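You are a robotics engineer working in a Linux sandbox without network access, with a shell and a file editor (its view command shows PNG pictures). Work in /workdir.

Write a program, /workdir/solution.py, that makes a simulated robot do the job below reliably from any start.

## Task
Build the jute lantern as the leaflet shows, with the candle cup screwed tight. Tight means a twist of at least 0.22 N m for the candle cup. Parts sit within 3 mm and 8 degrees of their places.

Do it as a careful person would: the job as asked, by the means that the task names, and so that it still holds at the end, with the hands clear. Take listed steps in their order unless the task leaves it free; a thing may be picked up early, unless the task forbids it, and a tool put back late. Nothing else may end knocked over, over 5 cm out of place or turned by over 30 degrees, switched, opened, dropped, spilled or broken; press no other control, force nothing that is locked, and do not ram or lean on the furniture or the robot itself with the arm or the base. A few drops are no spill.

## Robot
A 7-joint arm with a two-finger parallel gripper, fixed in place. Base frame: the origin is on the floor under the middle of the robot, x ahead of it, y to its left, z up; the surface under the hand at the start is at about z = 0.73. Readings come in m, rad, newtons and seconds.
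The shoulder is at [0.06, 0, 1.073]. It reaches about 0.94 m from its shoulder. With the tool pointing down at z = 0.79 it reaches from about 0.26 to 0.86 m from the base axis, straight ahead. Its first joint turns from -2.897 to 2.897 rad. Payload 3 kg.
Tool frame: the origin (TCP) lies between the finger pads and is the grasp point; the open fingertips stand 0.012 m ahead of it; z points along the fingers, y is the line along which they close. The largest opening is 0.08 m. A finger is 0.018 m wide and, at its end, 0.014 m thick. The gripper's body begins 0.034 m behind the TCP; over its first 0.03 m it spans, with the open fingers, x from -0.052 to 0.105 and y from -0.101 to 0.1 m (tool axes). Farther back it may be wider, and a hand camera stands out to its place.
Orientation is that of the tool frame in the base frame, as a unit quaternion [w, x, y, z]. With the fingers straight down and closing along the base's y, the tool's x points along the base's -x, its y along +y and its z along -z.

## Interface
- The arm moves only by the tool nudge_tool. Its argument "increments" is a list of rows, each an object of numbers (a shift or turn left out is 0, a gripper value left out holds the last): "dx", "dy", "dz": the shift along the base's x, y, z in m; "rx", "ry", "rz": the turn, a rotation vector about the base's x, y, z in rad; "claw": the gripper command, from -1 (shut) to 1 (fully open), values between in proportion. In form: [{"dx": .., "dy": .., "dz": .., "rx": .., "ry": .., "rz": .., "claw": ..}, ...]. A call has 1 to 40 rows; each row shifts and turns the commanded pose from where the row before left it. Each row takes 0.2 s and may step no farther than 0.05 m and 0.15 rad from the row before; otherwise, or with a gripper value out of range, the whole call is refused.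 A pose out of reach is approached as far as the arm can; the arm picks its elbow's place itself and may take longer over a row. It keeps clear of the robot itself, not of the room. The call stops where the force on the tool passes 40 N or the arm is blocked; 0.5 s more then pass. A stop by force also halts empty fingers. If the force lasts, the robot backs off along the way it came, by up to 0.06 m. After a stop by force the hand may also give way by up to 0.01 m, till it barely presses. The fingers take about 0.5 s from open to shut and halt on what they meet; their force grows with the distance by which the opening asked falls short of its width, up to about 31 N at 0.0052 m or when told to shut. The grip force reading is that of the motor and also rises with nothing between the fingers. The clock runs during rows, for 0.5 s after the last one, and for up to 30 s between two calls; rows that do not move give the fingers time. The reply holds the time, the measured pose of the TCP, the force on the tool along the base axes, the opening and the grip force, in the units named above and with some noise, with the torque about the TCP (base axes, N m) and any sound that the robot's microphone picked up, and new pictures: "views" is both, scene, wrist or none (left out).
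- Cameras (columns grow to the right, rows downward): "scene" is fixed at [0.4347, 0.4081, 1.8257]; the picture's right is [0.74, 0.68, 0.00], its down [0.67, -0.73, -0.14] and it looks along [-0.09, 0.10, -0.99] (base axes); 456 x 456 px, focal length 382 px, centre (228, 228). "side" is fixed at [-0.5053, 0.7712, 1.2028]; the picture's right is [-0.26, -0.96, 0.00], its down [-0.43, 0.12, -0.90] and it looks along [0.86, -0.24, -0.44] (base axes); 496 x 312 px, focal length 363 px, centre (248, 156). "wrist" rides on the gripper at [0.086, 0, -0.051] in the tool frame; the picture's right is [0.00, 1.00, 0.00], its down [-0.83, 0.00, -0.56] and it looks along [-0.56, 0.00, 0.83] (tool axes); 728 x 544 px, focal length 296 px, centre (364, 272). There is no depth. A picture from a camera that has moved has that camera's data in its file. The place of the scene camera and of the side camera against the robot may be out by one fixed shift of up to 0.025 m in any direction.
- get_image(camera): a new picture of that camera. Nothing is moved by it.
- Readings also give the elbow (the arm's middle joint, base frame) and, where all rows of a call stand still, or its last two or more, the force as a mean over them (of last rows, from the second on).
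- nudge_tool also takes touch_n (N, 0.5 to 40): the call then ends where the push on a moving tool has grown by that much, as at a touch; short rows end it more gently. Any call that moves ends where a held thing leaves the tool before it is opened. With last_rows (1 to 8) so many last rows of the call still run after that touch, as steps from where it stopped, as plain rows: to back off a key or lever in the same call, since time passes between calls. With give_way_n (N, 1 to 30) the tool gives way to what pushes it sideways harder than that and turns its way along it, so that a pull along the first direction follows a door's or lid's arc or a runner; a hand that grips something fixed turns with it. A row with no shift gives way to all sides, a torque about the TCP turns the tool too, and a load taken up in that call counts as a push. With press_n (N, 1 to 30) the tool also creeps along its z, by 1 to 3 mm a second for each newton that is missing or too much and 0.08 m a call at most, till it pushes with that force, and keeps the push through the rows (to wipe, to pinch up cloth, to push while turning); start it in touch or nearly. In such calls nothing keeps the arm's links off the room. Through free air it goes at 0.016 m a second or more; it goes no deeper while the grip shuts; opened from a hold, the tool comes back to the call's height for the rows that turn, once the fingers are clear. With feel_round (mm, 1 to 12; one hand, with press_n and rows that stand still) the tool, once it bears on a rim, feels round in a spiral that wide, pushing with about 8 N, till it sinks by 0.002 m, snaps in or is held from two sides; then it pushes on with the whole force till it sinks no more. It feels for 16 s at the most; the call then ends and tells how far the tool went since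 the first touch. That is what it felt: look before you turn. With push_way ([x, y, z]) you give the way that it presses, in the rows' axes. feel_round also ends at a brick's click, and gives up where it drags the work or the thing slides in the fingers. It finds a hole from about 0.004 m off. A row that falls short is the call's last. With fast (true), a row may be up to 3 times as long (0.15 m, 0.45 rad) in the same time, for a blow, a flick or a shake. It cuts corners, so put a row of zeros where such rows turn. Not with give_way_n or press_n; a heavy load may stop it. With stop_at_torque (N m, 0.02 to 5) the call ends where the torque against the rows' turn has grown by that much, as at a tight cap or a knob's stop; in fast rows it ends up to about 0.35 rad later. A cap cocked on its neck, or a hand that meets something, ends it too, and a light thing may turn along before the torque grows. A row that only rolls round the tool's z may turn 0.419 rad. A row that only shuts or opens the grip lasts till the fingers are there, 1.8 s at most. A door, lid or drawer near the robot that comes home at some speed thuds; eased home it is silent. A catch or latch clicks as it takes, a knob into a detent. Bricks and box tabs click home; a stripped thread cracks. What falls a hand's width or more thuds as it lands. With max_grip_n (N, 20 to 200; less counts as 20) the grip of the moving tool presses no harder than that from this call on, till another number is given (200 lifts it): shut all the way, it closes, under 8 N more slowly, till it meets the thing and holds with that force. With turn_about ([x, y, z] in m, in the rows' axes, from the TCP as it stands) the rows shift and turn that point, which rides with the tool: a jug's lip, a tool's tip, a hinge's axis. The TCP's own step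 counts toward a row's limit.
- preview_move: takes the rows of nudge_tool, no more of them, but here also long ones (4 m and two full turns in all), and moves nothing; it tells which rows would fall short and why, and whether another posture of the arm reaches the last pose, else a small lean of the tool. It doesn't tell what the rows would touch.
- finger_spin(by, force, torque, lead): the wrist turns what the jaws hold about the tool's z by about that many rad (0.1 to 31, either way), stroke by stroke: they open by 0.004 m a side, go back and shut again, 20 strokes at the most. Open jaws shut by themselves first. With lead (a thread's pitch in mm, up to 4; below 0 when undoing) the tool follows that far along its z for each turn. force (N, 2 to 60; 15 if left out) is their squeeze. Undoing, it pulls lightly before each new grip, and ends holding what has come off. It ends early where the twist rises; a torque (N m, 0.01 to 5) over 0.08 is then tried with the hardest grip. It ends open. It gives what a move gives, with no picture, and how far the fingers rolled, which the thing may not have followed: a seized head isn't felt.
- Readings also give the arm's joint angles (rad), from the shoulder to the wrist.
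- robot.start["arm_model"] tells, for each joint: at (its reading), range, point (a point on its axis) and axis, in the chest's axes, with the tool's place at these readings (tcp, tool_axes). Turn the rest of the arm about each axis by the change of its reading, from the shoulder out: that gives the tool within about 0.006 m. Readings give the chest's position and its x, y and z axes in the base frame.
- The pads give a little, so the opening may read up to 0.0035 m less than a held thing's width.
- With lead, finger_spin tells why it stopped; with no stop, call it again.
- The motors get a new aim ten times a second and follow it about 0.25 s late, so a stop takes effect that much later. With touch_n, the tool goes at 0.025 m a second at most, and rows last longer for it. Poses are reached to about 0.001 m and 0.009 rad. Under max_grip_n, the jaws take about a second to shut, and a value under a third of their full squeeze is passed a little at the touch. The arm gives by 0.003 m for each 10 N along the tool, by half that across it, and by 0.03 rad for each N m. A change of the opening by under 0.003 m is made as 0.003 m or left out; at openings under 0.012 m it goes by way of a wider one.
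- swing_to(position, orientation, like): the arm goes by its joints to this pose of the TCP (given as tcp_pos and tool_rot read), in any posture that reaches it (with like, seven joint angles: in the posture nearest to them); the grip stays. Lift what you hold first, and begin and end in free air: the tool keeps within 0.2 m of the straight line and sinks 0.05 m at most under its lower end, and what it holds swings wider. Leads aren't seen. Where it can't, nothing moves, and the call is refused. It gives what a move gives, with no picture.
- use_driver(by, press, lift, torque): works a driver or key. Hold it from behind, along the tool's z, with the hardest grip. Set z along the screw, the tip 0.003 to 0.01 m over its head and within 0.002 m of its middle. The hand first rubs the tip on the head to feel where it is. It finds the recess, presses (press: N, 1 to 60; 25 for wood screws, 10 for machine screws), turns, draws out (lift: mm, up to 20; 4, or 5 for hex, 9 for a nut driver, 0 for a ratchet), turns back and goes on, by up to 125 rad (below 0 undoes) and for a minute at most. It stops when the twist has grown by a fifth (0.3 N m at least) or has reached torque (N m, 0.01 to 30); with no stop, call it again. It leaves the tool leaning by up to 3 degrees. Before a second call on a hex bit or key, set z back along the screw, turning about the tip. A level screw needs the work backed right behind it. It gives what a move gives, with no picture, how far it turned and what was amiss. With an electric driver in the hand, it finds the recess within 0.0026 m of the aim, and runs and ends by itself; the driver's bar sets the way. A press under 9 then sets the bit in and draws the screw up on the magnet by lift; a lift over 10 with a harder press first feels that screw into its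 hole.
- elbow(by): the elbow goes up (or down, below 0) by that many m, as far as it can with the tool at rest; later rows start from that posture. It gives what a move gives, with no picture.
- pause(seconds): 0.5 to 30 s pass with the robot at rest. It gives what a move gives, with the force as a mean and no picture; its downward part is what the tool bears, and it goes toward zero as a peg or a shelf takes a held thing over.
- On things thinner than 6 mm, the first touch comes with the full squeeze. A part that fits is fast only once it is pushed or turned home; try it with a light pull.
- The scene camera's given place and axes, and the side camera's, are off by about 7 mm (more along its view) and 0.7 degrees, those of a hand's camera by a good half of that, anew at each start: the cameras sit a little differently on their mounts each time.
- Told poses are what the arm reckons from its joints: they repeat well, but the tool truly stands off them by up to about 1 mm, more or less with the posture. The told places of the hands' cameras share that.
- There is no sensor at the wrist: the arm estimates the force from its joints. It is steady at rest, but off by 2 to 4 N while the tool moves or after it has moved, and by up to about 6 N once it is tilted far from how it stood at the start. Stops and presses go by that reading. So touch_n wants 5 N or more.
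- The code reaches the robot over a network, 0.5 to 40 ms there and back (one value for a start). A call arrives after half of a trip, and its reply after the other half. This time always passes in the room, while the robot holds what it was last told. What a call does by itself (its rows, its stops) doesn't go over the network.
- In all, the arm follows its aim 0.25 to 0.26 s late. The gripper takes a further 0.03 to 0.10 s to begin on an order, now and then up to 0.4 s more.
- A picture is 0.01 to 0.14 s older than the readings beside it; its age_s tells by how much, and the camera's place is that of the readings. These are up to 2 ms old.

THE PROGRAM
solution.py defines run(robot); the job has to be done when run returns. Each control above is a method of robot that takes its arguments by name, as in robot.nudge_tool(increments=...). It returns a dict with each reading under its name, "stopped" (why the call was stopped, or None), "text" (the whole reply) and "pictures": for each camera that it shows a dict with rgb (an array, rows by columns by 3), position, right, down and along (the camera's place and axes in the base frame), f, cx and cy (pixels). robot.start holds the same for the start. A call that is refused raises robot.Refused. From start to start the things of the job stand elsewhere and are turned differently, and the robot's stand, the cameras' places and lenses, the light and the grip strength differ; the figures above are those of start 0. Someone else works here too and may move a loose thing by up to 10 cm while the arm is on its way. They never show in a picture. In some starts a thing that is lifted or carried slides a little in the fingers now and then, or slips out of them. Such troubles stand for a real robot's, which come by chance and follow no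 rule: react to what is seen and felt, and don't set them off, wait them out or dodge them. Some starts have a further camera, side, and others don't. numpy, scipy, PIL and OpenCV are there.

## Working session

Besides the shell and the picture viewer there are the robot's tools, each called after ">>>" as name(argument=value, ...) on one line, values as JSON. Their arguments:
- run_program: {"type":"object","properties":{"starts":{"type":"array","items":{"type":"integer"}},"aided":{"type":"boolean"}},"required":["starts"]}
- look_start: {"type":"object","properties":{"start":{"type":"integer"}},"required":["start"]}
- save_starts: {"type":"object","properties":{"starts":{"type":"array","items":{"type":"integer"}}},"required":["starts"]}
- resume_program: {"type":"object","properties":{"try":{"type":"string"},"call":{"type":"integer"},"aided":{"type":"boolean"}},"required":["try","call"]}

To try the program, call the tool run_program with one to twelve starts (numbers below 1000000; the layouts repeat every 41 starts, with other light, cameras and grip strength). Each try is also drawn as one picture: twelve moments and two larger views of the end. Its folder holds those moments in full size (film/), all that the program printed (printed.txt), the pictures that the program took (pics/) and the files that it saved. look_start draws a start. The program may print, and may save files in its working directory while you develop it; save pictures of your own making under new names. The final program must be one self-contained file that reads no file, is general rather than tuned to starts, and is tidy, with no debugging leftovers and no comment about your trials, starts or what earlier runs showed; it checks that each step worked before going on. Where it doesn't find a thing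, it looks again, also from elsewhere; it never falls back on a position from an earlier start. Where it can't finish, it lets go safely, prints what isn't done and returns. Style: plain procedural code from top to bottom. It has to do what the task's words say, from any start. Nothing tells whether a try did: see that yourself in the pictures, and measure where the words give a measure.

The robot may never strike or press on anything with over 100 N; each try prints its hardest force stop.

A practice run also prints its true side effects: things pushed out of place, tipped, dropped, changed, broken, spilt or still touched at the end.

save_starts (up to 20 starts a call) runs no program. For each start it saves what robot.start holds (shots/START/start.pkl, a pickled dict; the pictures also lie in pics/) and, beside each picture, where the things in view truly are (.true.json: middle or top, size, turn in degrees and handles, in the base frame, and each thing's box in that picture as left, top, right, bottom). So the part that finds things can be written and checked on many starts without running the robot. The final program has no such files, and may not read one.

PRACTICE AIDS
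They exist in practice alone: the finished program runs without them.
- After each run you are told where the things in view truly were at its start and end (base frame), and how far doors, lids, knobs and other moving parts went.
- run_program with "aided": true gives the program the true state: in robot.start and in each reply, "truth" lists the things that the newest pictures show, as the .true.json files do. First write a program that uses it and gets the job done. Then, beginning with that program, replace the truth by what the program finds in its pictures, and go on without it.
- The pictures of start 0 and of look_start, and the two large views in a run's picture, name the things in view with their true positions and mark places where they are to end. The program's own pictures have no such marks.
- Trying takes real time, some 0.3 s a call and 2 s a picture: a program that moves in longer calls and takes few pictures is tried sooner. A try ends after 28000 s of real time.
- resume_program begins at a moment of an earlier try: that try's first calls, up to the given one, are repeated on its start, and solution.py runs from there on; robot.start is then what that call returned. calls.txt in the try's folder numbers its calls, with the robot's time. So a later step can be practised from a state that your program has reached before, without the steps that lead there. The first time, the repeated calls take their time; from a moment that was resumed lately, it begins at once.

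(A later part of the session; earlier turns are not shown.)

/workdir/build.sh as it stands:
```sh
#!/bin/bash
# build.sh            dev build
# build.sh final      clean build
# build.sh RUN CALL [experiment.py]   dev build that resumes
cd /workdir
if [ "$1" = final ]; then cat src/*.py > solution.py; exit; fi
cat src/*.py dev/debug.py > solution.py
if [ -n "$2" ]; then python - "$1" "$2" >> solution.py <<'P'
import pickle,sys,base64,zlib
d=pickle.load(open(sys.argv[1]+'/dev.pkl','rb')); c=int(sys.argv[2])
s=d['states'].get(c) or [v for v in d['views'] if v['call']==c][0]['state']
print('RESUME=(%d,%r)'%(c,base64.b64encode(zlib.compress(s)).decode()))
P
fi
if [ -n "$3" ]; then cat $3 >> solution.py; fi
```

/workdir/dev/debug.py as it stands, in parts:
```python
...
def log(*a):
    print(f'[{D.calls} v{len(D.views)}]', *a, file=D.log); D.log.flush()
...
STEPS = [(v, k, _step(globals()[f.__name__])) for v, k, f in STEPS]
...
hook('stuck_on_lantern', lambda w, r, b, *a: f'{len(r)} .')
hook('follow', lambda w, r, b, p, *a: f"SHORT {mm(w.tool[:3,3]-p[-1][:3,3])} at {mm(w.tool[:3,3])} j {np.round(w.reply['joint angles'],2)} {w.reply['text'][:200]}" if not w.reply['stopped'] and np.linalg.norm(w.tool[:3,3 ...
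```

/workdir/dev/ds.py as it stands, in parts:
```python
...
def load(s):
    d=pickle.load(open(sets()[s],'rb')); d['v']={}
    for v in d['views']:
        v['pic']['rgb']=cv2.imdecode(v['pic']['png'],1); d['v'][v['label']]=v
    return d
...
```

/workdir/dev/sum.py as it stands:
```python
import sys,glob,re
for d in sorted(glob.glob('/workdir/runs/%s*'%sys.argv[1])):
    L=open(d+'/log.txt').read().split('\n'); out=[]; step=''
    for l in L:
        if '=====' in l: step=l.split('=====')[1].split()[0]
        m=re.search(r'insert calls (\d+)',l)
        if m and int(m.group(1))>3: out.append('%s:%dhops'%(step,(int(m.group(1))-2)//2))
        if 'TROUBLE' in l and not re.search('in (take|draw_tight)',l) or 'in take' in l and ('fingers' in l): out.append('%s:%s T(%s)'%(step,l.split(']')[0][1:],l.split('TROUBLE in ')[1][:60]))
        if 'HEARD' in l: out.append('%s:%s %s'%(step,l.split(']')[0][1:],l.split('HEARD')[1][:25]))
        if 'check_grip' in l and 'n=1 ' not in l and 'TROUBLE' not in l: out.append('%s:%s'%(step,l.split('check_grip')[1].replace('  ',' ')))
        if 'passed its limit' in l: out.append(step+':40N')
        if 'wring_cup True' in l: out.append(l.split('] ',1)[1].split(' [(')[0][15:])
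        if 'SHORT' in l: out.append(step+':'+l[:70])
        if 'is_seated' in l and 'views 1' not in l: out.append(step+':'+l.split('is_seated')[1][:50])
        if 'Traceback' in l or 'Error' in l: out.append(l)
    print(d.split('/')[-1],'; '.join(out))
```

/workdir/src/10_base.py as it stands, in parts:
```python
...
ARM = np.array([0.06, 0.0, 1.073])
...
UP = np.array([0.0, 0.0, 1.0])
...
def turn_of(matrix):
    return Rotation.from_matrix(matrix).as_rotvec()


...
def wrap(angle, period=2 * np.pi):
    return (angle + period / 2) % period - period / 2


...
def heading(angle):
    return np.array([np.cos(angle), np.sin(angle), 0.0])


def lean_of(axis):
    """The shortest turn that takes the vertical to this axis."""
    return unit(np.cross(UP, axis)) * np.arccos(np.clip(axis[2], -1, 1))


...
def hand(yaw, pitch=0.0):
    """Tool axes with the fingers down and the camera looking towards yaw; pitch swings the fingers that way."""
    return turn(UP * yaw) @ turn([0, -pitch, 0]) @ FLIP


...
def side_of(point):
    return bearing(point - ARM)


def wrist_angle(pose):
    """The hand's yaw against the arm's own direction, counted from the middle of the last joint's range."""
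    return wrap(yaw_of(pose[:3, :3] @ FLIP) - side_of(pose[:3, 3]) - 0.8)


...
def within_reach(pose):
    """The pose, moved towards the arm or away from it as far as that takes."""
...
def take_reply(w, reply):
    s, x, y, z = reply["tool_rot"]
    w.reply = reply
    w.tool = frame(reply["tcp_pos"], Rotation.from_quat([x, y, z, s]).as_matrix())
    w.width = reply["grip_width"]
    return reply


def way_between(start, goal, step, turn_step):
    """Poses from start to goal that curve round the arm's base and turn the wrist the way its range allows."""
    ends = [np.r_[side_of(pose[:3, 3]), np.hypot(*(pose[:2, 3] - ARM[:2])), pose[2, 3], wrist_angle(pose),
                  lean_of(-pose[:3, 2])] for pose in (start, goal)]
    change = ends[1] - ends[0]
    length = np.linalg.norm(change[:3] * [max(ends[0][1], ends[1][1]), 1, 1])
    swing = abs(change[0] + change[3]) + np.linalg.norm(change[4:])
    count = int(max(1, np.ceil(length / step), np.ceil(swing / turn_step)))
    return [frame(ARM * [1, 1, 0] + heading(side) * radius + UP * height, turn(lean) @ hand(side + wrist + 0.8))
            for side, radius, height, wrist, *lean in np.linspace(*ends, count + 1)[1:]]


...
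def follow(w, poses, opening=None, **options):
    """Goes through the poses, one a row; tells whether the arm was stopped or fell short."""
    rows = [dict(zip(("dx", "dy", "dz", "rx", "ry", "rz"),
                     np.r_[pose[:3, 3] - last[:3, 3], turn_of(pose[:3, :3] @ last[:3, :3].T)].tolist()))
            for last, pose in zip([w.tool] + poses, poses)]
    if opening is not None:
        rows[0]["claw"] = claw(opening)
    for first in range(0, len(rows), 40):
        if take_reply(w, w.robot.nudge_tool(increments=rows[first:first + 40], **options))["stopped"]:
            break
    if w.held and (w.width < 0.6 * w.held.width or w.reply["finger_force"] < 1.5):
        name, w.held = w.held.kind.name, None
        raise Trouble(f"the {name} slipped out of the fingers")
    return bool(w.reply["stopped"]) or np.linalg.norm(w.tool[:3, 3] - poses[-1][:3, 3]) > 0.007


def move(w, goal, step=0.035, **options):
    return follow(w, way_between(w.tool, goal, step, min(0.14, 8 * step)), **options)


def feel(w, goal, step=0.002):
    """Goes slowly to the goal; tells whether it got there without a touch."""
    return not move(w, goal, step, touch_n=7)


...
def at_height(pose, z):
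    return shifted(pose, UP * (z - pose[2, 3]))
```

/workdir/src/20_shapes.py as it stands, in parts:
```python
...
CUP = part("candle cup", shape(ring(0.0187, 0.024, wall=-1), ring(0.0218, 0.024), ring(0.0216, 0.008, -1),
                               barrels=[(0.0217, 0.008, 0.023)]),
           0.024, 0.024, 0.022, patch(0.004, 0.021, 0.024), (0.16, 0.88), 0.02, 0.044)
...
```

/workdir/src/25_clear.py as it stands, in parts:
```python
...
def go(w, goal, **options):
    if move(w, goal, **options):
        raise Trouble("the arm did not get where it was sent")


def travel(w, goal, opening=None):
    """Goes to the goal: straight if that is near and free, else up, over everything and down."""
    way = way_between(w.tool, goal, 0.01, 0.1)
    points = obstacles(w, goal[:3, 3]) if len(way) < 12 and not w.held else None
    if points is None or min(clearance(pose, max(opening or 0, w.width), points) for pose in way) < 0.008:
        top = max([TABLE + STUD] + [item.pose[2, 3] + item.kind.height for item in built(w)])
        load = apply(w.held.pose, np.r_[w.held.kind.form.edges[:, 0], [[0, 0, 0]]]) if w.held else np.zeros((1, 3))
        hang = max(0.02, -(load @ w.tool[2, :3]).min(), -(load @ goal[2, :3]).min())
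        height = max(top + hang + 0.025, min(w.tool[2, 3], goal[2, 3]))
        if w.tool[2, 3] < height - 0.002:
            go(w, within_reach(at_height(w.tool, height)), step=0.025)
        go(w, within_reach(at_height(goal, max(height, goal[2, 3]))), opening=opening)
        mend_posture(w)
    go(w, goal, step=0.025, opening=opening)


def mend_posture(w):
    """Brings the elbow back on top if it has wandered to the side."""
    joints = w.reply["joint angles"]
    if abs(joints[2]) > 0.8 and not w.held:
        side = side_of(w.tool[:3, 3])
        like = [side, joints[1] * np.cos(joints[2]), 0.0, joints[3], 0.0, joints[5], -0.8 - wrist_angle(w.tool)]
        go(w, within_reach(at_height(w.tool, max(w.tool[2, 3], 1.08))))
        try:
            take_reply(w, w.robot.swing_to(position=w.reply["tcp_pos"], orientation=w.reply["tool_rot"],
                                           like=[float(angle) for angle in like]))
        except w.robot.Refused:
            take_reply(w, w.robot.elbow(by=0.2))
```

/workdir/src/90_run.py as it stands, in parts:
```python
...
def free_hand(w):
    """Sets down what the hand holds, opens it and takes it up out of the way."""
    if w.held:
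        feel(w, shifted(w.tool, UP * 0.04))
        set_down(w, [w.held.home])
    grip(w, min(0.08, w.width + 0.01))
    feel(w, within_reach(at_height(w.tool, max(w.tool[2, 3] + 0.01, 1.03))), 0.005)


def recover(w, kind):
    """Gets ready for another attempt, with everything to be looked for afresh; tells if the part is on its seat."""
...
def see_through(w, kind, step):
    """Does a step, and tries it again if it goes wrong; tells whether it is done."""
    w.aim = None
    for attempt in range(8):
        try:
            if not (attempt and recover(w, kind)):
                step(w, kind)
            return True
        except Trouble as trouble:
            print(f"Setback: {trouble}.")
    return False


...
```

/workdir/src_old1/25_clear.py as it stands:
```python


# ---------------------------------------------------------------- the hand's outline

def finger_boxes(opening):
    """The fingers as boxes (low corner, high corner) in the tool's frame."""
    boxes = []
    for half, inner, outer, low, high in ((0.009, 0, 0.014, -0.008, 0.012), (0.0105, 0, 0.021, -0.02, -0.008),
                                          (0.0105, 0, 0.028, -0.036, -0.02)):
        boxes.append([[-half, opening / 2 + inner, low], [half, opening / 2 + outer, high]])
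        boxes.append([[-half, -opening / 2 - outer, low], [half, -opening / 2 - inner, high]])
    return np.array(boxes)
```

```bash
cd /workdir; python dev/sum.py 054 | cut -c1-900; echo; sed -n '/===== 9/,$p' runs/054_start49/log.txt | cut -c1-330 | head -50
```

```text
054_start42 5:1hops; turned 13.9 T [-0.06, 0.04, 0.03, 0.11, 0.08, 0.03, 0.02, 0.48, 0.54, 0.51, 0.52]
054_start44 5:158 v38 T(take the fingers did not close on the yellow drum last fit 0); turned 18.6 T [0.58, 0.48, 0.48, 0.54, 0.53, 0.36, 0.35, 0.51, 0.57, 0.6, 0.44]; 11: e=0.55 n=31 slide [-2.7, -0.1, 3.5] twist [ 0.1 0.8 -0. ] err [0.2, -1.5, 0.6] yaw 0.0; 12:1hops
054_start49 6:1hops; 9: e=0.61 n=31 slide [-0.8, -0.0, 0.7] twist [-0.3 0.2 -0.2] err [0.6, -0.6, -0.8] yaw -0.0; 10:[514 v170] follow SHORT [-16.0, -31.1, 2.3] at [613.8, 170.3, 1030.5] ; 10:514 v170 T(find_lantern_again the arm did not get where it was sent las); 10:[517 v170] follow SHORT [-16.4, -31.6, 11.8] at [613.4, 169.8, 1040.0]; 10:517 v170 T(find_lantern_again the arm did not get where it was sent las); 10:[520 v170] follow SHORT [-16.4, -32.2, 21.7] at [613.4, 169.2, 1049.9]; 10:520 v170 T(find_lantern_again the arm did not get where it was sent las); 10:[523 v170] follow SHORT [-16.6, -32.7, 31.8] at [613.2, 168.7, 1060.0]; 10:523 v170 T(find_lantern_again the arm did not get where it was sent las); 10:[526 v170] follow SHORT [-17.6, -33.8, 41.4] at [612.2, 167.6, 1069.6]; 10:526 v170 T(find_lantern_again the arm did not get where it was sent las); 10:[529 v170] follow SHORT
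054_start53 2:71 v21  thud; 2:71 v21 T(follow the walnut disc slipped out of the fingers last fit 0); 2: False walnut disc views 3 like 0.04 e=0.43 off [-; 5:1hops; 6:226 v60 T(follow the walnut disc slipped out of the fingers last fit 0); 6:226 v60 T(take the walnut disc slipped out of the fingers last fit 0.5); turned 14.7 T [0.05, 0.44, 0.42, 0.31, 0.27, 0.37, 0.4, 0.23, 0.1, 0.46, 0.34]
054_start56 1:1hops; 1:56 v17  thud; 7:207 v51 T(follow the white drum slipped out of the fingers last fit 0.); 7: False white drum views 3 like 0.33 e=0.16 off [-0; turned 17.2 T [0.52, 0.43, 0.38, 0.29, 0.29, 0.13, 0.11, 0.58, 0.59, 0.27, 0.36]; 12:456 v133  thud; 12:456 v133 T(follow the panel slipped out of the fingers last fit 0.68); 12: False panel views 3 like 0.00 e=0.18 off [0.4, -0; 13:2hops; 14:3hops; 15:673 v177 T(insert the panel does not go in last fit 0.18); 15:708 v184 T(take the fingers touched something beside the fallen panel l); 15:795 v194 T(insert the panel does not go in last fit 0.18); 15:835 v201 T(take the fingers did not close on the fallen panel last fit ); 15:868 v208 T(take the fingers touched something beside the fallen panel l); 15:957 v218 T(insert the panel does not go in last fit 0.2); 15:997 v225 T(take the fingers touched something beside the fallen p
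054_start58 1:55 v17  thud; 2:62 v19 T(examine the walnut disc is not where it was seen last fit 0.); 6:201 v51  thud; 6:201 v51 T(follow the walnut disc slipped out of the fingers last fit 0); 6: False walnut disc views 3 like 0.25 e=0.23 off [0; turned 21.3 T [0.14, 0.18, 0.1, 0.24, 0.2, 0.37, 0.48, 0.5, 0.4, 0.42, 0.39]; 15: e=0.68 n=31 slide [-0.8, -0.2, 7.1] twist [-0.5 0.5 0.3] err [0.3, -0.0, -1.5] yaw -0.4

[289 v77] ===== 9 candle cup
[294 v79] examine candle cup e=0.72 at [614.1, -15.0, 737.5] lean 0.0 err [-0.9, -0.0, -0.5] yaw 0.0 pitch 37 open 0.060 wrist 2.1 room 12.100000381469727
[300 v80] take e=0.73 bias [-0.5, 0.1, -1.3] width 43.3 f 38.0 inhand [-10.9, 0.2, 22.5] j [ 0.1  0.5 -0.1  2.1 -2.6  0.2 -0.3]
[306 v82] check_grip e=0.61 n=31 slide [-0.8, -0.0, 0.7] twist [-0.3  0.2 -0.2] err [0.6, -0.6, -0.8] yaw -0.0
[306 v82] locate e=0.86 top [615.2, 169.9, 884.8] moved [0.5, 0.1, -0.1] yaw 1.0 lean [0.01 0.12]
[310 v82]   stop  [0.618, 0.174, 0.9136] [-1.5, -2.2, 1.5] 0.0433
[310 v82] insert calls 2 off [-0.2, 0.2, 3.8] F [-1.5, -2.2, 1.5]
[314 v83] is_seated True candle cup views 1 like 1.00 e=0.75 off [-0.6, 0.5, -0.8] err [0.2, -0.1, -0.7] yaw -0.0 t=558 real=652
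[314 v83] ===== 10 candle cup
[316 v84] locate e=0.86 top [614.4, 169.9, 884.7] moved [-0.8, -0.0, -0.2] yaw 1.0 lean [-0.01  0.1 ]
[318 v84] finger_spin {'by': 6.3, 'force': 20, 'torque': 0.2, 'lead': 1.0} None [0.6139, 0.1702, 0.9078] 6.283 [ 1.    0.42 -0.72  2.09  0.39  0.78  2.08]
[320 v84] finger_spin {'by': 6.3, 'force': 20, 'torque': 0.2, 'lead': 1.0} None [0.6144, 0.17, 0.9059] 6.283 [ 1.02  0.42 -0.74  2.1   0.41  0.76  2.07]
[322 v84] finger_spin {'by': 6.3, 'force': 20, 'torque': 0.2, 'lead': 1.0} None [0.6135, 0.1698, 0.9051] 6.301 [ 1.24  0.55 -0.98  2.08  0.62  0.84 -0.69]
[324 v84] finger_spin {'by': 6.3, 'force': 20, 'torque': 0.2, 'lead': 1.0} None [0.6144, 0.1706, 0.9059] 6.283 [ 1.21  0.53 -0.95  2.07  0.59  0.83  1.95]
[325 v85] locate e=0.78 top [614.1, 170.5, 885.4] moved [-0.2, 0.6, 0.7] yaw 0.8 lean [-0.08  0.11]
[329 v86] locate e=0.74 top [614.3, 170.0, 885.6] moved [0.1, -0.5, 0.2] yaw 0.7 lean [-0.05  0.22]
[362 v102] wring_cup False turned -0.4 T [-0.24, -0.25, -0.23, -0.23, -0.24, -0.24, -0.24, -0.24, -0.24, -0.23, -0.22] [('loor', -89.0), (' cup', -9.0), ('foot', -89.0)] j [ 1.5  1.6 -1.7  2.   1.6  1.7  2.1]
[399 v119] wring_cup False turned -0.2 T [-0.04, -0.15, -0.12, -0.03, -0.18, -0.1, -0.12, -0.29, -0.2, -0.11, -0.14] [('loor', -89.0), (' cup', -11.0), ('foot', -90.0)] j [ 1.5  1.5 -1.6  2.   1.5  1.6  2.1]
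[436 v136] wring_cup False turned -0.1 T [0.0, -0.1, -0.03, -0.15, 0.04, -0.09, -0.1, 0.02, -0.12, -0.2, -0.19] [('loor', -89.0), (' cup', -11.0), ('foot', -90.0)] j [ 1.5  1.5 -1.6  2.   1.5  1.6  2.1]
[473 v153] wring_cup False turned -0.1 T [-0.11, -0.12, -0.19, -0.11, -0.1, -0.07, -0.27, -0.09, -0.02, -0.16, -0.26] [('loor', -89.0), (' cup', -11.0), ('foot', -90.0)] j [ 1.5  1.5 -1.6  2.   1.5  1.6  2.1]
[510 v170] wring_cup False turned 0.1 T [0.02, -0.11, -0.21, -0.17, -0.19, -0.05, -0.04, -0.13, 0.01, -0.13, -0.27] [('loor', -89.0), (' cup', -11.0), ('foot', -90.0)] j [ 1.5  1.5 -1.6  2.   1.5  1.6  2.1]
[514 v170] follow SHORT [-16.0, -31.1, 2.3] at [613.8, 170.3, 1030.5] j [ 1.42  1.63 -1.96  1.9   1.51  1.96  2.07] t: 864.1
tcp_pos: [0.6138, 0.1703, 1.0305]
tool_rot: [0.001, 0.957, 0.289, 0.004]
force: [-1.1, -1.8, 0.4]
ft_torque: [0.27, -0.12, -0.17]
grip_width: 0.08
finger_force: 0.0
joint angles: [1.417, 1.63
[514 v170] TROUBLE in find_lantern_again the arm did not get where it was sent last fit 0.12
[517 v170] follow SHORT [-16.4, -31.6, 11.8] at [613.4, 169.8, 1040.0] j [ 1.37  1.71 -2.04  1.89  1.57  2.06  2.07] t: 867.0
tcp_pos: [0.6134, 0.1698, 1.04]
tool_rot: [0.001, 0.957, 0.289, 0.004]
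force: [0.4, -1.8, 0.0]
ft_torque: [0.38, -0.09, 0.05]
grip_width: 0.08
finger_force: 0.1
joint angles: [1.367, 1.714, -
[517 v170] TROUBLE in find_lantern_again the arm did not get where it was sent last fit 0.12
[520 v170] follow SHORT [-16.4, -32.2, 21.7] at [613.4, 169.2, 1049.9] j [ 1.34  1.72 -2.07  1.87  1.58  2.09  2.07] t: 870.0
tcp_pos: [0.6134, 0.1692, 1.0499]
tool_rot: [0.0, 0.957, 0.289, 0.004]
force: [-1.0, -0.8, -0.4]
ft_torque: [0.24, -0.15, -0.08]
grip_width: 0.08
finger_force: 0.0
joint angles: [1.344, 1.723
[520 v170] TROUBLE in find_lantern_again the arm did not get where it was sent last fit 0.12
[523 v170] follow SHORT [-16.6, -32.7, 31.8] at [613.2, 168.7, 1060.0] j [ 1.33  1.72 -2.1   1.86  1.57  2.11  2.08] t: 872.9
tcp_pos: [0.6132, 0.1687, 1.06]
```

```bash
cd /workdir && sed -n '/===== 12/,$p' runs/054_start56/log.txt | grep -v "  stop\|locate\|check_grip" | cut -c1-210 | head -90
```

```text
[443 v130] ===== 12 panel
[448 v132] examine panel e=0.69 at [660.0, -245.9, 738.4] lean 0.0 err [0.0, -0.9, 0.4] yaw 0.6 pitch 0 open 0.015 wrist 1.1 room 11.800000190734863
[454 v133] take e=0.68 bias [-0.2, -0.0, -0.4] width 5.5 f 24.9 inhand [-0.7, 0.7, 75.1] j [-0.4  0.6  0.   1.8 -0.   0.7 -1.9]
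[456 v133] HEARD thud
[456 v133] TROUBLE in follow the panel slipped out of the fingers last fit 0.68
[461 v134] find_lantern_again [615.1, 119.4, 730.0]
[468 v137] is_seated False panel views 3 like 0.00 e=0.18 off [0.4, -0.7, -1.0] err [-34.2, 264.8, 133.5] yaw 72.0 t=824 real=1621
[476 v141] rummage panel  .
[476 v141] stuck_on_lantern 0 .
[476 v141] ===== 12 panel
[488 v145] rummage fallen panel  .
[488 v145] survey roof[573,-315]77 panel[663,-105]80 panel[710,-246]53 panel[727,-109]36 panel[674,-142]27
[493 v147] examine panel e=0.60 at [663.9, -106.1, 737.7] lean 0.0 err [-0.1, -1.1, -0.3] yaw 1.0 pitch 0 open 0.023 wrist 0.9 room 14.899999618530273
[499 v148] take e=0.69 bias [-0.9, 0.0, -0.4] width 5.5 f 25.0 inhand [24.9, 0.2, 74.7] j [-0.5  0.6  0.4  2.  -0.3  0.7 -1.5]
[509 v150] insert calls 2 off [-0.5, 0.7, 1.7] F [-2.1, 0.5, 5.6]
[513 v151] is_seated True panel views 1 like 1.00 e=0.66 off [0.1, 0.3, -0.0] err [-0.2, -0.1, -0.3] yaw -0.1 t=919 real=1734
[513 v151] ===== 13 panel
[518 v153] examine panel e=0.57 at [715.2, -247.5, 738.5] lean 0.0 err [2.2, -0.5, 0.5] yaw 0.0 pitch 0 open 0.023 wrist 1.1 room 20.0
[524 v154] take e=0.59 bias [-0.6, 0.0, 0.2] width 5.5 f 25.4 inhand [-0.5, -0.0, 75.0] j [-0.6  0.8  0.3  1.6 -0.3  0.8 -1.7]
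[538 v156] insert calls 6 off [-0.0, -0.9, 5.8] F [-1.2, 1.7, 0.7]
[542 v157] is_seated True panel views 1 like 1.00 e=0.61 off [0.5, -0.0, 0.1] err [-0.6, 0.3, -0.8] yaw 0.0 t=965 real=1791
[542 v157] ===== 14 panel
[547 v159] examine panel e=0.48 at [728.9, -105.5, 735.1] lean 0.0 err [6.9, 1.5, -2.9] yaw -0.4 pitch 0 open 0.015 wrist 0.9 room 2.700000047683716
[553 v160] take e=0.69 bias [-1.2, 0.0, -1.1] width 5.5 f 25.3 inhand [-0.4, -0.2, 75.1] j [-0.4  0.7  0.3  1.7 -0.3  0.8 -1.5]
[569 v162] insert calls 8 off [0.5, 1.3, 1.2] F [1.7, 3.6, 2.2]
[573 v163] is_seated True panel views 1 like 1.00 e=0.59 off [0.1, -0.4, -0.5] err [0.7, 0.1, -0.4] yaw 0.1 t=1016 real=1880
[573 v163] ===== 15 panel
[585 v167] rummage fallen panel  .
[588 v167] swing_to  None [0.6509, 0.4075, 1.0812] None [ 0.68  0.35 -0.07  1.67 -0.1   0.79 -2.81]
[599 v170] swing_to  None [0.5597, -0.1984, 1.0807] None [-0.35  0.18 -0.03  1.76  0.    1.54 -0.01]
[604 v172] rummage fallen panel 0.42@[832.1, -31.3, 743.5] lean 2 .
[604 v172] survey panel[832,-31]42 roof[588,-314]76 panel[695,-167]52
[609 v174] examine panel e=0.57 at [695.1, -168.3, 737.9] lean 0.0 err [-5.9, -13.3, 6.9] yaw -89.9 pitch 0 open 0.023 wrist 0.7 room 20.0
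[615 v175] take e=0.37 bias [-0.1, 0.0, -0.2] width 5.5 f 25.2 inhand [0.1, -0.1, 74.8] j [-0.3  0.6  0.1  1.8 -0.1  0.7 -1.4]
[673 v177] TROUBLE in insert the panel does not go in last fit 0.18
[680 v177] set_down [695.1, -168.3, 737.9] F [-0.7, 0.0, -1.9] j [-0.3  0.6  0.1  1.8 -0.   0.8 -1.4]
[685 v178] find_lantern_again [616.1, 119.9, 730.0]
[685 v178] ===== 15 panel
[697 v182] rummage fallen panel 0.44@[603.7, -322.9, 746.3] lean 0 .
[697 v182] survey panel[604,-323]43 roof[701,-81]17 panel[471,510]19
[702 v184] examine fallen panel e=0.41 at [604.2, -323.4, 744.9] lean 0.0 err [-96.8, -169.4, -27.6] yaw -67.3 pitch 0 open 0.080 wrist 1.3 room 13.0
[708 v184] TROUBLE in take the fingers touched something beside the fallen panel last fit 0.34
[714 v185] find_lantern_again [615.6, 119.7, 730.0]
[714 v185] ===== 15 panel
[726 v189] rummage fallen panel  .
[726 v189] survey roof[587,-315]80 panel[693,-170]63
[731 v191] examine panel e=0.50 at [689.3, -182.3, 738.8] lean 0.0 err [-11.7, -28.3, 7.8] yaw -38.1 pitch 0 open 0.023 wrist 0.7 room 20.0
[737 v192] take e=0.53 bias [0.5, 0.0, -0.3] width 5.5 f 25.3 inhand [0.3, -0.3, 74.6] j [-0.6  0.7  0.3  1.8 -0.3  0.8 -1.3]
[795 v194] TROUBLE in insert the panel does not go in last fit 0.18
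[802 v194] set_down [689.3, -182.3, 738.8] F [-0.5, 0.8, -1.2] j [-0.6  0.6  0.3  1.8 -0.2  0.8 -1.3]
[807 v195] find_lantern_again [616.0, 119.7, 730.0]
[807 v195] ===== 15 panel
[820 v198] elbow {'by': 0.2} None [0.5674, 0.5007, 1.0798] None [ 0.36  0.44  0.57  1.59 -0.59  1.   -2.  ]
[822 v199] rummage fallen panel 0.43@[571.3, -305.6, 745.4] lean 1 .
[822 v199] survey panel[571,-306]42 roof[700,-81]17 panel[643,-278]24
[827 v201] examine fallen panel e=0.35 at [572.3, -305.1, 747.8] lean 0.0 err [-128.7, -149.1, -24.7] yaw -14.6 pitch 29 open 0.080 wrist -1.8 room 9.199999809265137
[835 v201] TROUBLE in take the fingers did not close on the fallen panel last fit 0.28
[841 v202] find_lantern_again [615.7, 119.6, 730.0]
[841 v202] ===== 15 panel
[853 v206] rummage fallen panel 0.44@[561.7, -305.1, 745.5] lean 1 .
[853 v206] survey panel[562,-305]43 roof[700,-81]16 panel[635,-278]25
[860 v208] examine fallen panel e=0.37 at [568.6, -325.1, 746.5] lean 0.0 err [-132.4, -169.1, -26.0] yaw 77.2 pitch 0 open 0.080 wrist -0.2 room 9.600000381469727
[868 v208] TROUBLE in take the fingers touched something beside the fallen panel last fit 0.3
[874 v209] find_lantern_again [616.1, 119.5, 730.0]
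[874 v209] ===== 15 panel
[886 v212] swing_to  None [0.5673, 0.5013, 1.0802] None [ 1.04  0.39 -0.25  1.6  -0.2   0.94 -2.22]
[888 v213] rummage fallen panel  .
[888 v213] survey roof[578,-314]78 panel[694,-168]59
[893 v215] examine panel e=0.51 at [694.2, -168.9, 737.2] lean 0.0 err [-6.8, -12.9, 6.2] yaw -35.6 pitch 0 open 0.023 wrist 0.6 room 20.0
[899 v216] take e=0.41 bias [-0.4, 0.0, -0.9] width 5.5 f 24.9 inhand [-0.2, -0.1, 76.3] j [ 0.2  0.7 -0.5  1.8  0.5  0.8 -1.7]
[957 v218] TROUBLE in insert the panel does not go in last fit 0.2
[964 v218] set_down [694.2, -168.9, 737.2] F [-1.3, -0.7, -0.9] j [ 0.2  0.7 -0.5  1.8  0.4  0.8 -1.7]
[969 v219] find_lantern_again [616.1, 119.6, 730.0]
[969 v219] ===== 15 panel
[981 v223] rummage fallen panel 0.47@[594.0, -322.8, 746.1] lean 1 .
[981 v223] survey panel[594,-323]46 panel[661,-266]23
[988 v225] examine fallen panel e=0.40 at [594.0, -322.4, 745.3] lean 0.0 err [-105.0, -164.4, -27.2] yaw -67.2 pitch 0 open 0.080 wrist 1.3 room 10.5
[997 v225] TROUBLE in take the fingers touched something beside the fallen panel last fit 0.38
[1003 v226] find_lantern_again [616.1, 119.7, 730.0]
[1003 v226] ===== 15 panel
[1015 v230] rummage fallen panel 0.46@[568.9, -329.0, 744.9] lean 2 .
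[1015 v230] survey panel[569,-329]45 panel[661,-266]26
[1020 v232] examine fallen panel e=0.42 at [568.9, -328.1, 746.9] lean 0.0 err [-130.1, -170.1, -25.6] yaw 77.0 pitch 0 open 0.080 wrist -0.2 room 7.199999809265137
[1029 v232] TROUBLE in take the fingers touched something beside the fallen panel last fit 0.37
```

View /workdir/runs/054_start56/film.png

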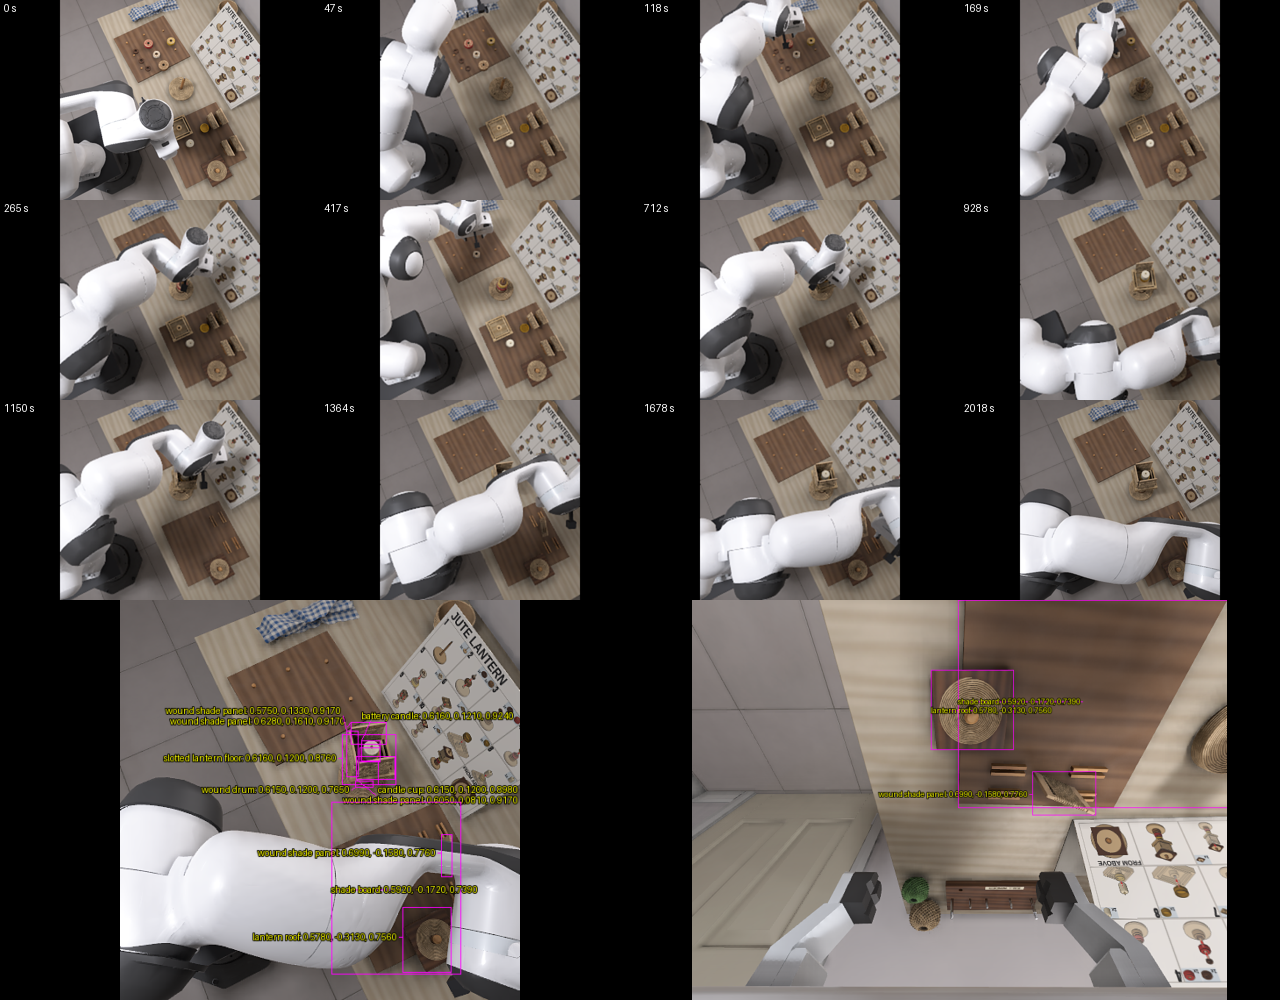

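```bash
cd /workdir && for r in runs/02[67]_* runs/03[01]_* runs/043_* runs/054_*; do echo "$(basename $r): $(grep -B1 'TROUBLE in follow' $r/log.txt | grep -v '^--' | sed 's/.*HEARD thud/THUD/; s/.*TROUBLE in follow the //; s/ slipped.*//; s/^\[.*//' | tr '\n' ' ') | slides $(grep check_grip $r/log.txt | grep -vc 'n=1 ') | moved $(grep -c 'examine the .* is not where' $r/log.txt) | $(tail -1 $r/printed.txt | cut -c1-40)"; done
```

```text
026_start0:  | slides 0 | moved 0 | Giving up, because the fingers did not c
026_start2:  | slides 1 | moved 1 | The lantern is built.
026_start3:  | slides 0 | moved 0 | Giving up, because no candle cup is to b
026_start7:  | slides 0 | moved 0 | Giving up, because no candle cup is to b
027_start0:  | slides 0 | moved 0 | Not done: thread the brown drum, thread 
027_start3:  | slides 1 | moved 0 | The lantern is built.
027_start4:  | slides 0 | moved 2 | Not done: thread the walnut disc, thread
027_start5:  | slides 1 | moved 0 | The lantern is built.
030_start0:  | slides 1 | moved 0 | The lantern is built.
030_start10:  | slides 0 | moved 0 | The lantern is built.
030_start4:  | slides 0 | moved 0 | The lantern is built.
030_start6:  | slides 1 | moved 1 | The lantern is built.
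030_start8:  | slides 0 | moved 1 | The lantern is built.
030_start9:  | slides 0 | moved 1 | The lantern is built.
031_start11:  | slides 2 | moved 0 | The lantern is built.
031_start12:  | slides 0 | moved 0 | The lantern is built.
031_start13:  | slides 0 | moved 0 | The lantern is built.
031_start14:  | slides 0 | moved 0 | The lantern is built.
031_start15:  | slides 1 | moved 1 | The lantern is built.
031_start16:  | slides 0 | moved 0 | The lantern is built.
031_start17:  | slides 2 | moved 0 | The lantern is built.
031_start18:  | slides 0 | moved 0 | The lantern is built.
043_start41:  | slides 1 | moved 0 | The lantern is built.
043_start47:  | slides 0 | moved 0 | The lantern is built.
043_start52:  | slides 0 | moved 0 | Not done: fit the floor, put on the cand
043_start54:  | slides 1 | moved 0 | The lantern is built.
043_start58:  | slides 0 | moved 0 | The lantern is built.
043_start60:  | slides 0 | moved 0 | Not done: tighten the candle cup, put in
054_start42:  | slides 0 | moved 0 | The lantern is built.
054_start44:  | slides 1 | moved 0 | The lantern is built.
054_start49:  | slides 1 | moved 0 | Not done: tighten the candle cup, put in
054_start53:  walnut disc  walnut disc  | slides 0 | moved 0 | The lantern is built.
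054_start56:  white drum  panel  | slides 0 | moved 0 | Not done: slot in the panel, put on the 
054_start58:  walnut disc  | slides 1 | moved 1 | The lantern is built.
```

```bash
cd /workdir && for r in runs/02[67]_* runs/03[01]_* runs/043_* runs/054_*; do s=$(grep -i 'slipped\|fingers' $r/printed.txt | sed 's/Setback: the //; s/ out of the fingers//' | sort | uniq -c | tr '\n' ' ' | tr -s ' '); [ -n "$s" ] && echo "$(basename $r): $s"; done; cat dev/inject.py; grep -B3 -A3 "TROUBLE in follow" runs/054_start5[368]/log.txt | cut -c1-170 | grep -v "^--" | grep "take\|follow\|stop"
```

```text
026_start0:  1 Giving up, because the fingers did not close on the brown drum. Not done: brown drum, walnut disc, red drum, walnut disc, yellow drum, walnut disc, white drum, floor, candle cup, candle, panel, panel, panel, panel, roof. 6 Trying again, because the fingers did not close on the brown drum. 
026_start3:  1 Trying again, because the fingers did not close on the brown drum. 1 Trying again, because the fingers touched something beside the walnut disc. 
027_start0:  6 fingers did not close on the brown drum. 
027_start3:  4 fingers did not close on the brown drum. 1 fingers touched something beside the walnut disc. 
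027_start5:  1 fingers did not close on the yellow drum. 
030_start6:  2 walnut disc slipped. 
031_start13:  1 brown drum slipped. 
031_start14:  1 fingers did not close on the walnut disc. 
043_start52:  6 fingers did not close on the floor. 1 fingers did not close on the yellow drum. 1 white drum slipped. 
043_start58:  1 yellow drum slipped. 
054_start44:  1 fingers did not close on the yellow drum. 
054_start53:  2 walnut disc slipped. 
054_start56:  1 fingers did not close on the fallen panel. 4 fingers touched something beside the fallen panel. 1 panel slipped. 1 white drum slipped. 
054_start58:  1 walnut disc slipped. 

# ---- practice only: lets the held part go at a chosen row of the carry
D.drop = None
_getattr = Counting.__getattr__
def _inj(s, n):
    g = _getattr(s, n)
    if n != 'nudge_tool': return g
    def h(**k):
        if D.drop is not None and getattr(D, 'w', None) and D.w.held:
            rows = k['increments']
            if D.drop < len(rows):
                rows = [dict(r) for r in rows[:D.drop + 3]]; rows[D.drop]['claw'] = claw(min(0.08, D.w.held.width + 0.012)); k['increments'] = rows + [{}] * 2
                log('INJECT', D.w.held.kind.name, 'row', D.drop, mm(D.w.tool[:3, 3])); D.drop = None; D.w.held.width = 1.0
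            else: D.drop -= len(rows)
        return g(**k)
    return h
Counting.__getattr__ = _inj
def brief(t): return t and f"{t['name'][-6:]} {t['centre']} yaw {t['yaw']} tilt {t['tilt']} z {t['foot_top_z']}"
def shortcut(w):
    """bearings, floor, cup, candle without the drums"""
    global shows
    D.w = w
    see_through(w, FOOT, STEPS[0][2]); h = BASE
    for k in RINGS: w.built.append(thing(k, upright(UP * h))); h += k.height
    _s = shows; shows = lambda w, v, k, p: k is WHITE or _s(w, v, k, p)
    for w.done in (8, 9, 10, 11): see_through(w, *STEPS[w.done][1:])
    w.done = 12
runs/054_start53/log.txt-[70 v21] take e=0.61 bias [-0.0, -0.2, -0.4] width 30.5 f 21.9 inhand [0.6, 0.0, 13.7] j [ 0.5  0.6  0.1  2.2 -0.2  0.4 -0.8]
runs/054_start53/log.txt-[71 v21]   stop stopped in row 7: the held thing left the tool; the commande [0.499, 0.3414, 0.9417] [2.0, -0.9, 1.0] 0.0
runs/054_start53/log.txt:[71 v21] TROUBLE in follow the walnut disc slipped out of the fingers last fit 0.61
runs/054_start53/log.txt:[226 v60] TROUBLE in follow the walnut disc slipped out of the fingers last fit 0.58
runs/054_start53/log.txt-[226 v60] TROUBLE in take the walnut disc slipped out of the fingers last fit 0.58
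runs/054_start56/log.txt-[206 v51] take e=0.53 bias [-0.2, -1.2, 0.8] width 36.3 f 5.7 inhand [-0.3, -0.2, 17.2] j [ 0.1  0.8  0.5  1.8 -0.6  0.7 -0.3]
runs/054_start56/log.txt-[207 v51]   stop stopped in row 6: the held thing left the tool; the commande [0.5862, 0.3557, 0.9023] [-0.8, -0.2, -0.2] 0.0339
runs/054_start56/log.txt:[207 v51] TROUBLE in follow the white drum slipped out of the fingers last fit 0.53
runs/054_start56/log.txt-[454 v133] take e=0.68 bias [-0.2, -0.0, -0.4] width 5.5 f 24.9 inhand [-0.7, 0.7, 75.1] j [-0.4  0.6  0.   1.8 -0.   0.7 -1.9]
runs/054_start56/log.txt-[456 v133]   stop stopped in row 3: the held thing left the tool; the commande [0.6847, -0.1697, 1.0511] [-0.3, -0.4, 0.4] 0.0
runs/054_start56/log.txt:[456 v133] TROUBLE in follow the panel slipped out of the fingers last fit 0.68
runs/054_start58/log.txt-[199 v51] take e=0.71 bias [0.1, -0.1, -0.0] width 31.1 f 27.7 inhand [-0.1, 0.2, 14.5] j [ 1.1  0.7  0.   1.9 -0.   0.6 -0.7]
runs/054_start58/log.txt-[201 v51]   stop stopped in row 10: the held thing left the tool; the command [0.4871, 0.3005, 0.9409] [-0.7, 0.1, -0.6] 0.0
runs/054_start58/log.txt:[201 v51] TROUBLE in follow the walnut disc slipped out of the fingers last fit 0.71
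```

```bash
cd /workdir && python - <<'E'
def sub(f,a,b):
    s=open(f).read(); assert s.count(a)==1,(f,a,s.count(a)); open(f,'w').write(s.replace(a,b))
B='src/10_base.py'
sub(B,'''def way_between(start, goal, step, turn_step):
    """Poses from start to goal that curve round the arm's base and turn the wrist the way its range allows."""
    ends = [np.r_[side_of(pose[:3, 3]), np.hypot(*(pose[:2, 3] - ARM[:2])), pose[2, 3], wrist_angle(pose),
                  lean_of(-pose[:3, 2])] for pose in (start, goal)]
    change = ends[1] - ends[0]
''','''def way_to(w, goal, step, turn_step):
    """Poses up to the goal that curve round the arm's base and turn the wrist the way its range allows."""
    ends = [np.r_[side_of(pose[:3, 3]), np.hypot(*(pose[:2, 3] - ARM[:2])), pose[2, 3], wrist_angle(pose),
                  lean_of(-pose[:3, 2])] for pose in (w.tool, goal)]
    wound = -0.8 - w.reply["joint angles"][4] - w.reply["joint angles"][6]
    ends[0][3] = wound + wrap(ends[0][3] - wound)
    if abs(wrap(ends[1][3] - ends[0][3])) < 0.3:
        ends[1][3] = ends[0][3] + wrap(ends[1][3] - ends[0][3])
    change = ends[1] - ends[0]
''')
sub(B,'way_between(w.tool, goal, step, min','way_to(w, goal, step, min')
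sub(B,'''    return bool(w.reply["stopped"]) or np.linalg.norm(w.tool[:3, 3] - poses[-1][:3, 3]) > 0.007
''','''    miss = np.linalg.inv(w.tool) @ poses[-1]
    return bool(w.reply["stopped"]) or np.linalg.norm(miss[:3, 3]) > 0.007 or np.linalg.norm(turn_of(miss[:3, :3])) > 0.07
''')
C='src/25_clear.py'
sub(C,'way_between(w.tool, goal, 0.01, 0.1)','way_to(w, goal, 0.01, 0.1)')
s=open(C).read(); a=s.index('def mend_posture')
s=s[:a]+'''def mend_posture(w):
    """Takes the empty hand high up and brings elbow and wrist back to their usual posture, if they have left it."""
    joints = w.reply["joint angles"]
    if (abs(joints[2]) > 0.8 or abs(joints[4]) > 1.5) and not w.held:
        move(w, within_reach(at_height(w.tool, max(w.tool[2, 3], 1.1))))
        side = side_of(w.tool[:3, 3])
        x, y, z, s = Rotation.from_matrix(hand(side + 0.8)).as_quat().tolist()
        place = ARM * [1, 1, 0] + 0.5 * heading(side) + UP * 1.12
        take_reply(w, w.robot.swing_to(position=place.tolist(), orientation=[s, x, y, z],
                                       like=[float(side), 0.0, 0.0, 1.9, 0.0, 1.2, -0.8]))
'''
open(C,'w').write(s)
sub(C,'''            go(w, within_reach(at_height(w.tool, height)), step=0.025)
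        go(w, within_reach(at_height(goal, max(height, goal[2, 3]))), opening=opening)
        mend_posture(w)
''','''            go(w, within_reach(at_height(w.tool, height)), step=0.025)
        mend_posture(w)
        go(w, within_reach(at_height(goal, max(height, goal[2, 3]))), opening=opening)
''')
R='src/90_run.py'
sub(R,'''    feel(w, within_reach(at_height(w.tool, max(w.tool[2, 3] + 0.01, 1.03))), 0.005)
''','''    feel(w, within_reach(at_height(w.tool, max(w.tool[2, 3] + 0.01, 1.03))), 0.005)
    mend_posture(w)
''')
sub(R,'''        except Trouble as trouble:
            print(f"Setback''','''        except (Trouble, w.robot.Refused) as trouble:
            print(f"Setback''')
sub(R,'''    except Trouble as trouble:
        print(f"The hand''','''    except (Trouble, robot.Refused) as trouble:
        print(f"The hand''')
s=open('dev/debug.py').read()
s=s.replace("""{w.reply['text'][:200]}" if not w.reply['stopped'] and np.linalg.norm(w.tool[:3,3]-p[-1][:3,3]) > 0.004 else '')""","""" if not w.reply['stopped'] and (r or np.linalg.norm(w.tool[:3,3]-p[-1][:3,3]) > 0.004) else '')""")
open('dev/debug.py','w').write(s)
E
grep -h "elbow {\|swing_to" runs/054_*/log.txt runs/043_*/log.txt | wc -l; grep -h "elbow {" runs/054_*/log.txt runs/043_*/log.txt | cut -c1-150; python -c "
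import pickle;d=pickle.load(open('/workdir/shots/0/start.pkl','rb'));print([j['range'] for j in d['arm_model']['joints']] if 'joints' in d['arm_model'] else d['arm_model'])" 2>&1 | cut -c1-600
```

```text
22
[820 v198] elbow {'by': 0.2} None [0.5674, 0.5007, 1.0798] None [ 0.36  0.44  0.57  1.59 -0.59  1.   -2.  ]
{'at': [0.80041, -0.16616, 0.00105, 2.46947, -0.00017, 0.83811, 0.80146], 'range': [[-2.86234, 2.86234], [-1.72788, 1.72788], [-2.86234, 2.86234], [0.10472, 3.03687], [-2.86234, 2.86234], [-0.57596, 3.12414], [-3.64774, 2.07694]], 'point': [[0.06, 0.0, 0.0], [0.06, 0.0, 0.0], [0.0236, -0.0375, 0.3116], [0.0802, 0.0209, 0.3253], [0.3172, 0.2656, 0.1299], [0.3172, 0.2656, 0.1299], [0.3785, 0.3288, 0.0229]], 'axis': [[0.0, 0.0, 1.0], [-0.7176, 0.6965, 0.0], [-0.1152, -0.1187, 0.9862], [-0.7183, 0.6957, -0.0002], [0.5174, 0.534, -0.6687], [-0.7184, 0.6956, -0.0003], [0.0004, 0.0, -1.0]], 'slides':
```

```bash
cd /workdir && python - <<'E'
def sub(f,a,b):
    s=open(f).read(); assert s.count(a)==1,(f,a,s.count(a)); open(f,'w').write(s.replace(a,b))
sub('src/25_clear.py','''        take_reply(w, w.robot.swing_to(position=place.tolist(), orientation=[s, x, y, z],
                                       like=[float(side), 0.0, 0.0, 1.9, 0.0, 1.2, -0.8]))
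''','''        try:
            take_reply(w, w.robot.swing_to(position=place.tolist(), orientation=[s, x, y, z],
                                           like=[float(side), 0.0, 0.0, 1.9, 0.0, 1.2, -0.8]))
        except w.robot.Refused:
            take_reply(w, w.robot.elbow(by=0.2))
''')
E
cat > dev/x.py <<'E'
def experiment(w):
    w.aim = None; recover(w, CUP); log(np.round(w.reply['joint angles'], 2))
    while w.done < 12 and see_through(w, *STEPS[w.done][1:]):
        w.done += 1
E
./build.sh runs/054_start49 509 dev/x.py
```

```text
(no output)
```

>>> resume_program(try="054_start49", call=509, aided=true)

```text
start 49: the program ran to its end; ended at 1018 s after 113 calls; force stops 0; side effects: none; picture: runs/055_start49/film.png
truly, at the start (base frame, m): wound drum middle [0.413, 0.423, 0.748], turned 157.0 degrees; walnut disc middle [0.503, 0.506, 0.743], turned 46.0 degrees; wound drum middle [0.613, 0.481, 0.749], turned 77.0 degrees; walnut disc middle [0.496, 0.592, 0.743], turned -32.0 degrees; wound drum middle [0.417, 0.608, 0.745], turned 141.0 degrees; walnut disc middle [0.574, 0.582, 0.743], turned -101.0 degrees; wound drum middle [0.561, 0.354, 0.747], turned 85.0 degrees; slotted lantern floor middle [0.465, -0.062, 0.748], turned -76.0 degrees; battery candle middle [0.579, -0.137, 0.764], turned 84.0 degrees; wound shade panel middle [0.66, -0.044, 0.783], turned -89.0 degrees; wound shade panel middle [0.71, -0.044, 0.783], turned -89.0 degrees; wound shade panel middle [0.662, -0.184, 0.783], turned -89.0 degrees; wound shade panel middle [0.712, -0.184, 0.783], turned -89.0 degrees; lantern roof middle [0.555, -0.254, 0.756], turned -96.0 degrees; candle cup middle [0.615, -0.015, 0.75], turned 108.0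 degrees; shade board middle [0.576, -0.115, 0.739], turned -89.0 degrees
truly, at the end (base frame, m): wound drum middle [0.614, 0.171, 0.765], turned 115.0 degrees; walnut disc middle [0.614, 0.17, 0.781], turned 4.0 degrees; wound drum middle [0.613, 0.17, 0.797], turned 36.0 degrees; walnut disc middle [0.613, 0.171, 0.843], turned -96.0 degrees; wound drum middle [0.613, 0.17, 0.828], turned 77.0 degrees; walnut disc middle [0.613, 0.17, 0.813], turned -144.0 degrees; wound drum middle [0.614, 0.171, 0.857], turned 43.0 degrees; slotted lantern floor middle [0.614, 0.17, 0.876], turned -109.0 degrees; battery candle middle [0.614, 0.171, 0.924], turned 132.0 degrees; wound shade panel middle [0.66, -0.044, 0.783], turned -89.0 degrees; wound shade panel middle [0.71, -0.044, 0.783], turned -89.0 degrees; wound shade panel middle [0.662, -0.184, 0.783], turned -89.0 degrees; wound shade panel middle [0.712, -0.184, 0.783], turned -89.0 degrees; lantern roof middle [0.555, -0.254, 0.756], turned -96.0 degrees; candle cup middle [0.614, 0.171, 0.898], turned 128.0 degrees; lantern foot middle [0.614, 0.171, 0.813], turned -110.0 degrees
```

```bash
cd /workdir; cut -c1-240 runs/055_start49/log.txt | head -30
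```

```text
[513 v0] swing_to  None [0.5378, 0.1471, 1.1198] None [ 0.34 -0.18 -0.04  2.14 -0.01  1.17 -0.79]
[516 v1] find_lantern_again [613.2, 170.2, 730.0]
[516 v1] [ 0.4   0.37  0.01  1.65 -0.22  1.4  -0.61]
[516 v1] ===== 10 candle cup
[517 v2] locate e=0.88 top [613.2, 170.2, 885.3] moved [-0.0, 0.0, -0.7] yaw 0.7 lean [-0.02 -0.02]
[520 v3] locate e=0.83 top [613.4, 170.0, 885.4] moved [0.2, -0.2, 0.1] yaw 0.7 lean [-0.04  0.15]
[524 v4] locate e=0.77 top [613.4, 170.0, 885.2] moved [0.1, 0.0, -0.2] yaw 0.7 lean [-0.03  0.19]
[557 v20] wring_cup False turned 0.1 T [-0.04, -0.03, -0.07, -0.17, -0.15, -0.06, -0.06, -0.16, -0.22, -0.07, -0.06] [('loor', -89.0), (' cup', -148.0), ('foot', -90.0)] j [ 0.4  0.3 -0.1  2.1  0.   0.7 -0.2]
[582 v31] wring_cup True turned 19.8 T [-0.11, -0.08, -0.06, -0.23, -0.23, 0.42, 0.34, 0.32, 0.36, 0.47, 0.4] [('loor', -109.0), (' cup', 128.0), ('foot', -110.0)] j [ 0.2  0.3  0.1  2.1 -0.   0.7 -1.1]
[585 v32] is_seated True candle cup views 1 like 0.99 e=0.76 off [0.1, 0.3, 0.8] err [-0.7, -1.3, -1.2] yaw -0.0 t=949 real=3109
[585 v32] ===== 11 candle
[597 v36] survey roof[554,-254]67 candle[579,-137]76 panel[661,-184]76 panel[660,-44]75 panel[712,-185]72 panel[711,-43]53
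[602 v38] examine candle e=0.65 at [577.7, -137.4, 738.3] lean 0.0 err [-1.3, -0.4, 0.8] yaw 0.0 pitch 0 open 0.052 wrist -0.3 room 17.0
[608 v39] take e=0.54 bias [-0.3, -0.0, 0.5] width 34.4 f 38.4 inhand [0.2, 0.0, 34.7] j [-0.2  0.5 -0.1  2.3  0.1  0.4 -0.6]
[614 v41] check_grip e=0.54 n=1 slide [-0.5, 0.1, 0.4] twist [0.1 0.4 0. ] err [-1.2, -1.4, -0.3] yaw -0.0
[614 v41] locate e=0.86 top [613.0, 170.0, 885.3] moved [-0.2, 0.3, 0.5] yaw -19.2 lean [-0.04  0.14]
[618 v41]   stop  [0.6133, 0.1706, 0.9324] [-1.5, -1.1, 1.0] 0.0344
[618 v41] insert calls 2 off [-0.2, 0.3, 3.9] F [-1.5, -1.1, 1.0]
[622 v42] is_seated True candle views 1 like 1.00 e=0.51 off [-0.2, 0.2, -0.7] err [-0.9, -1.0, -0.7] yaw 0.0 t=1018 real=3179
```

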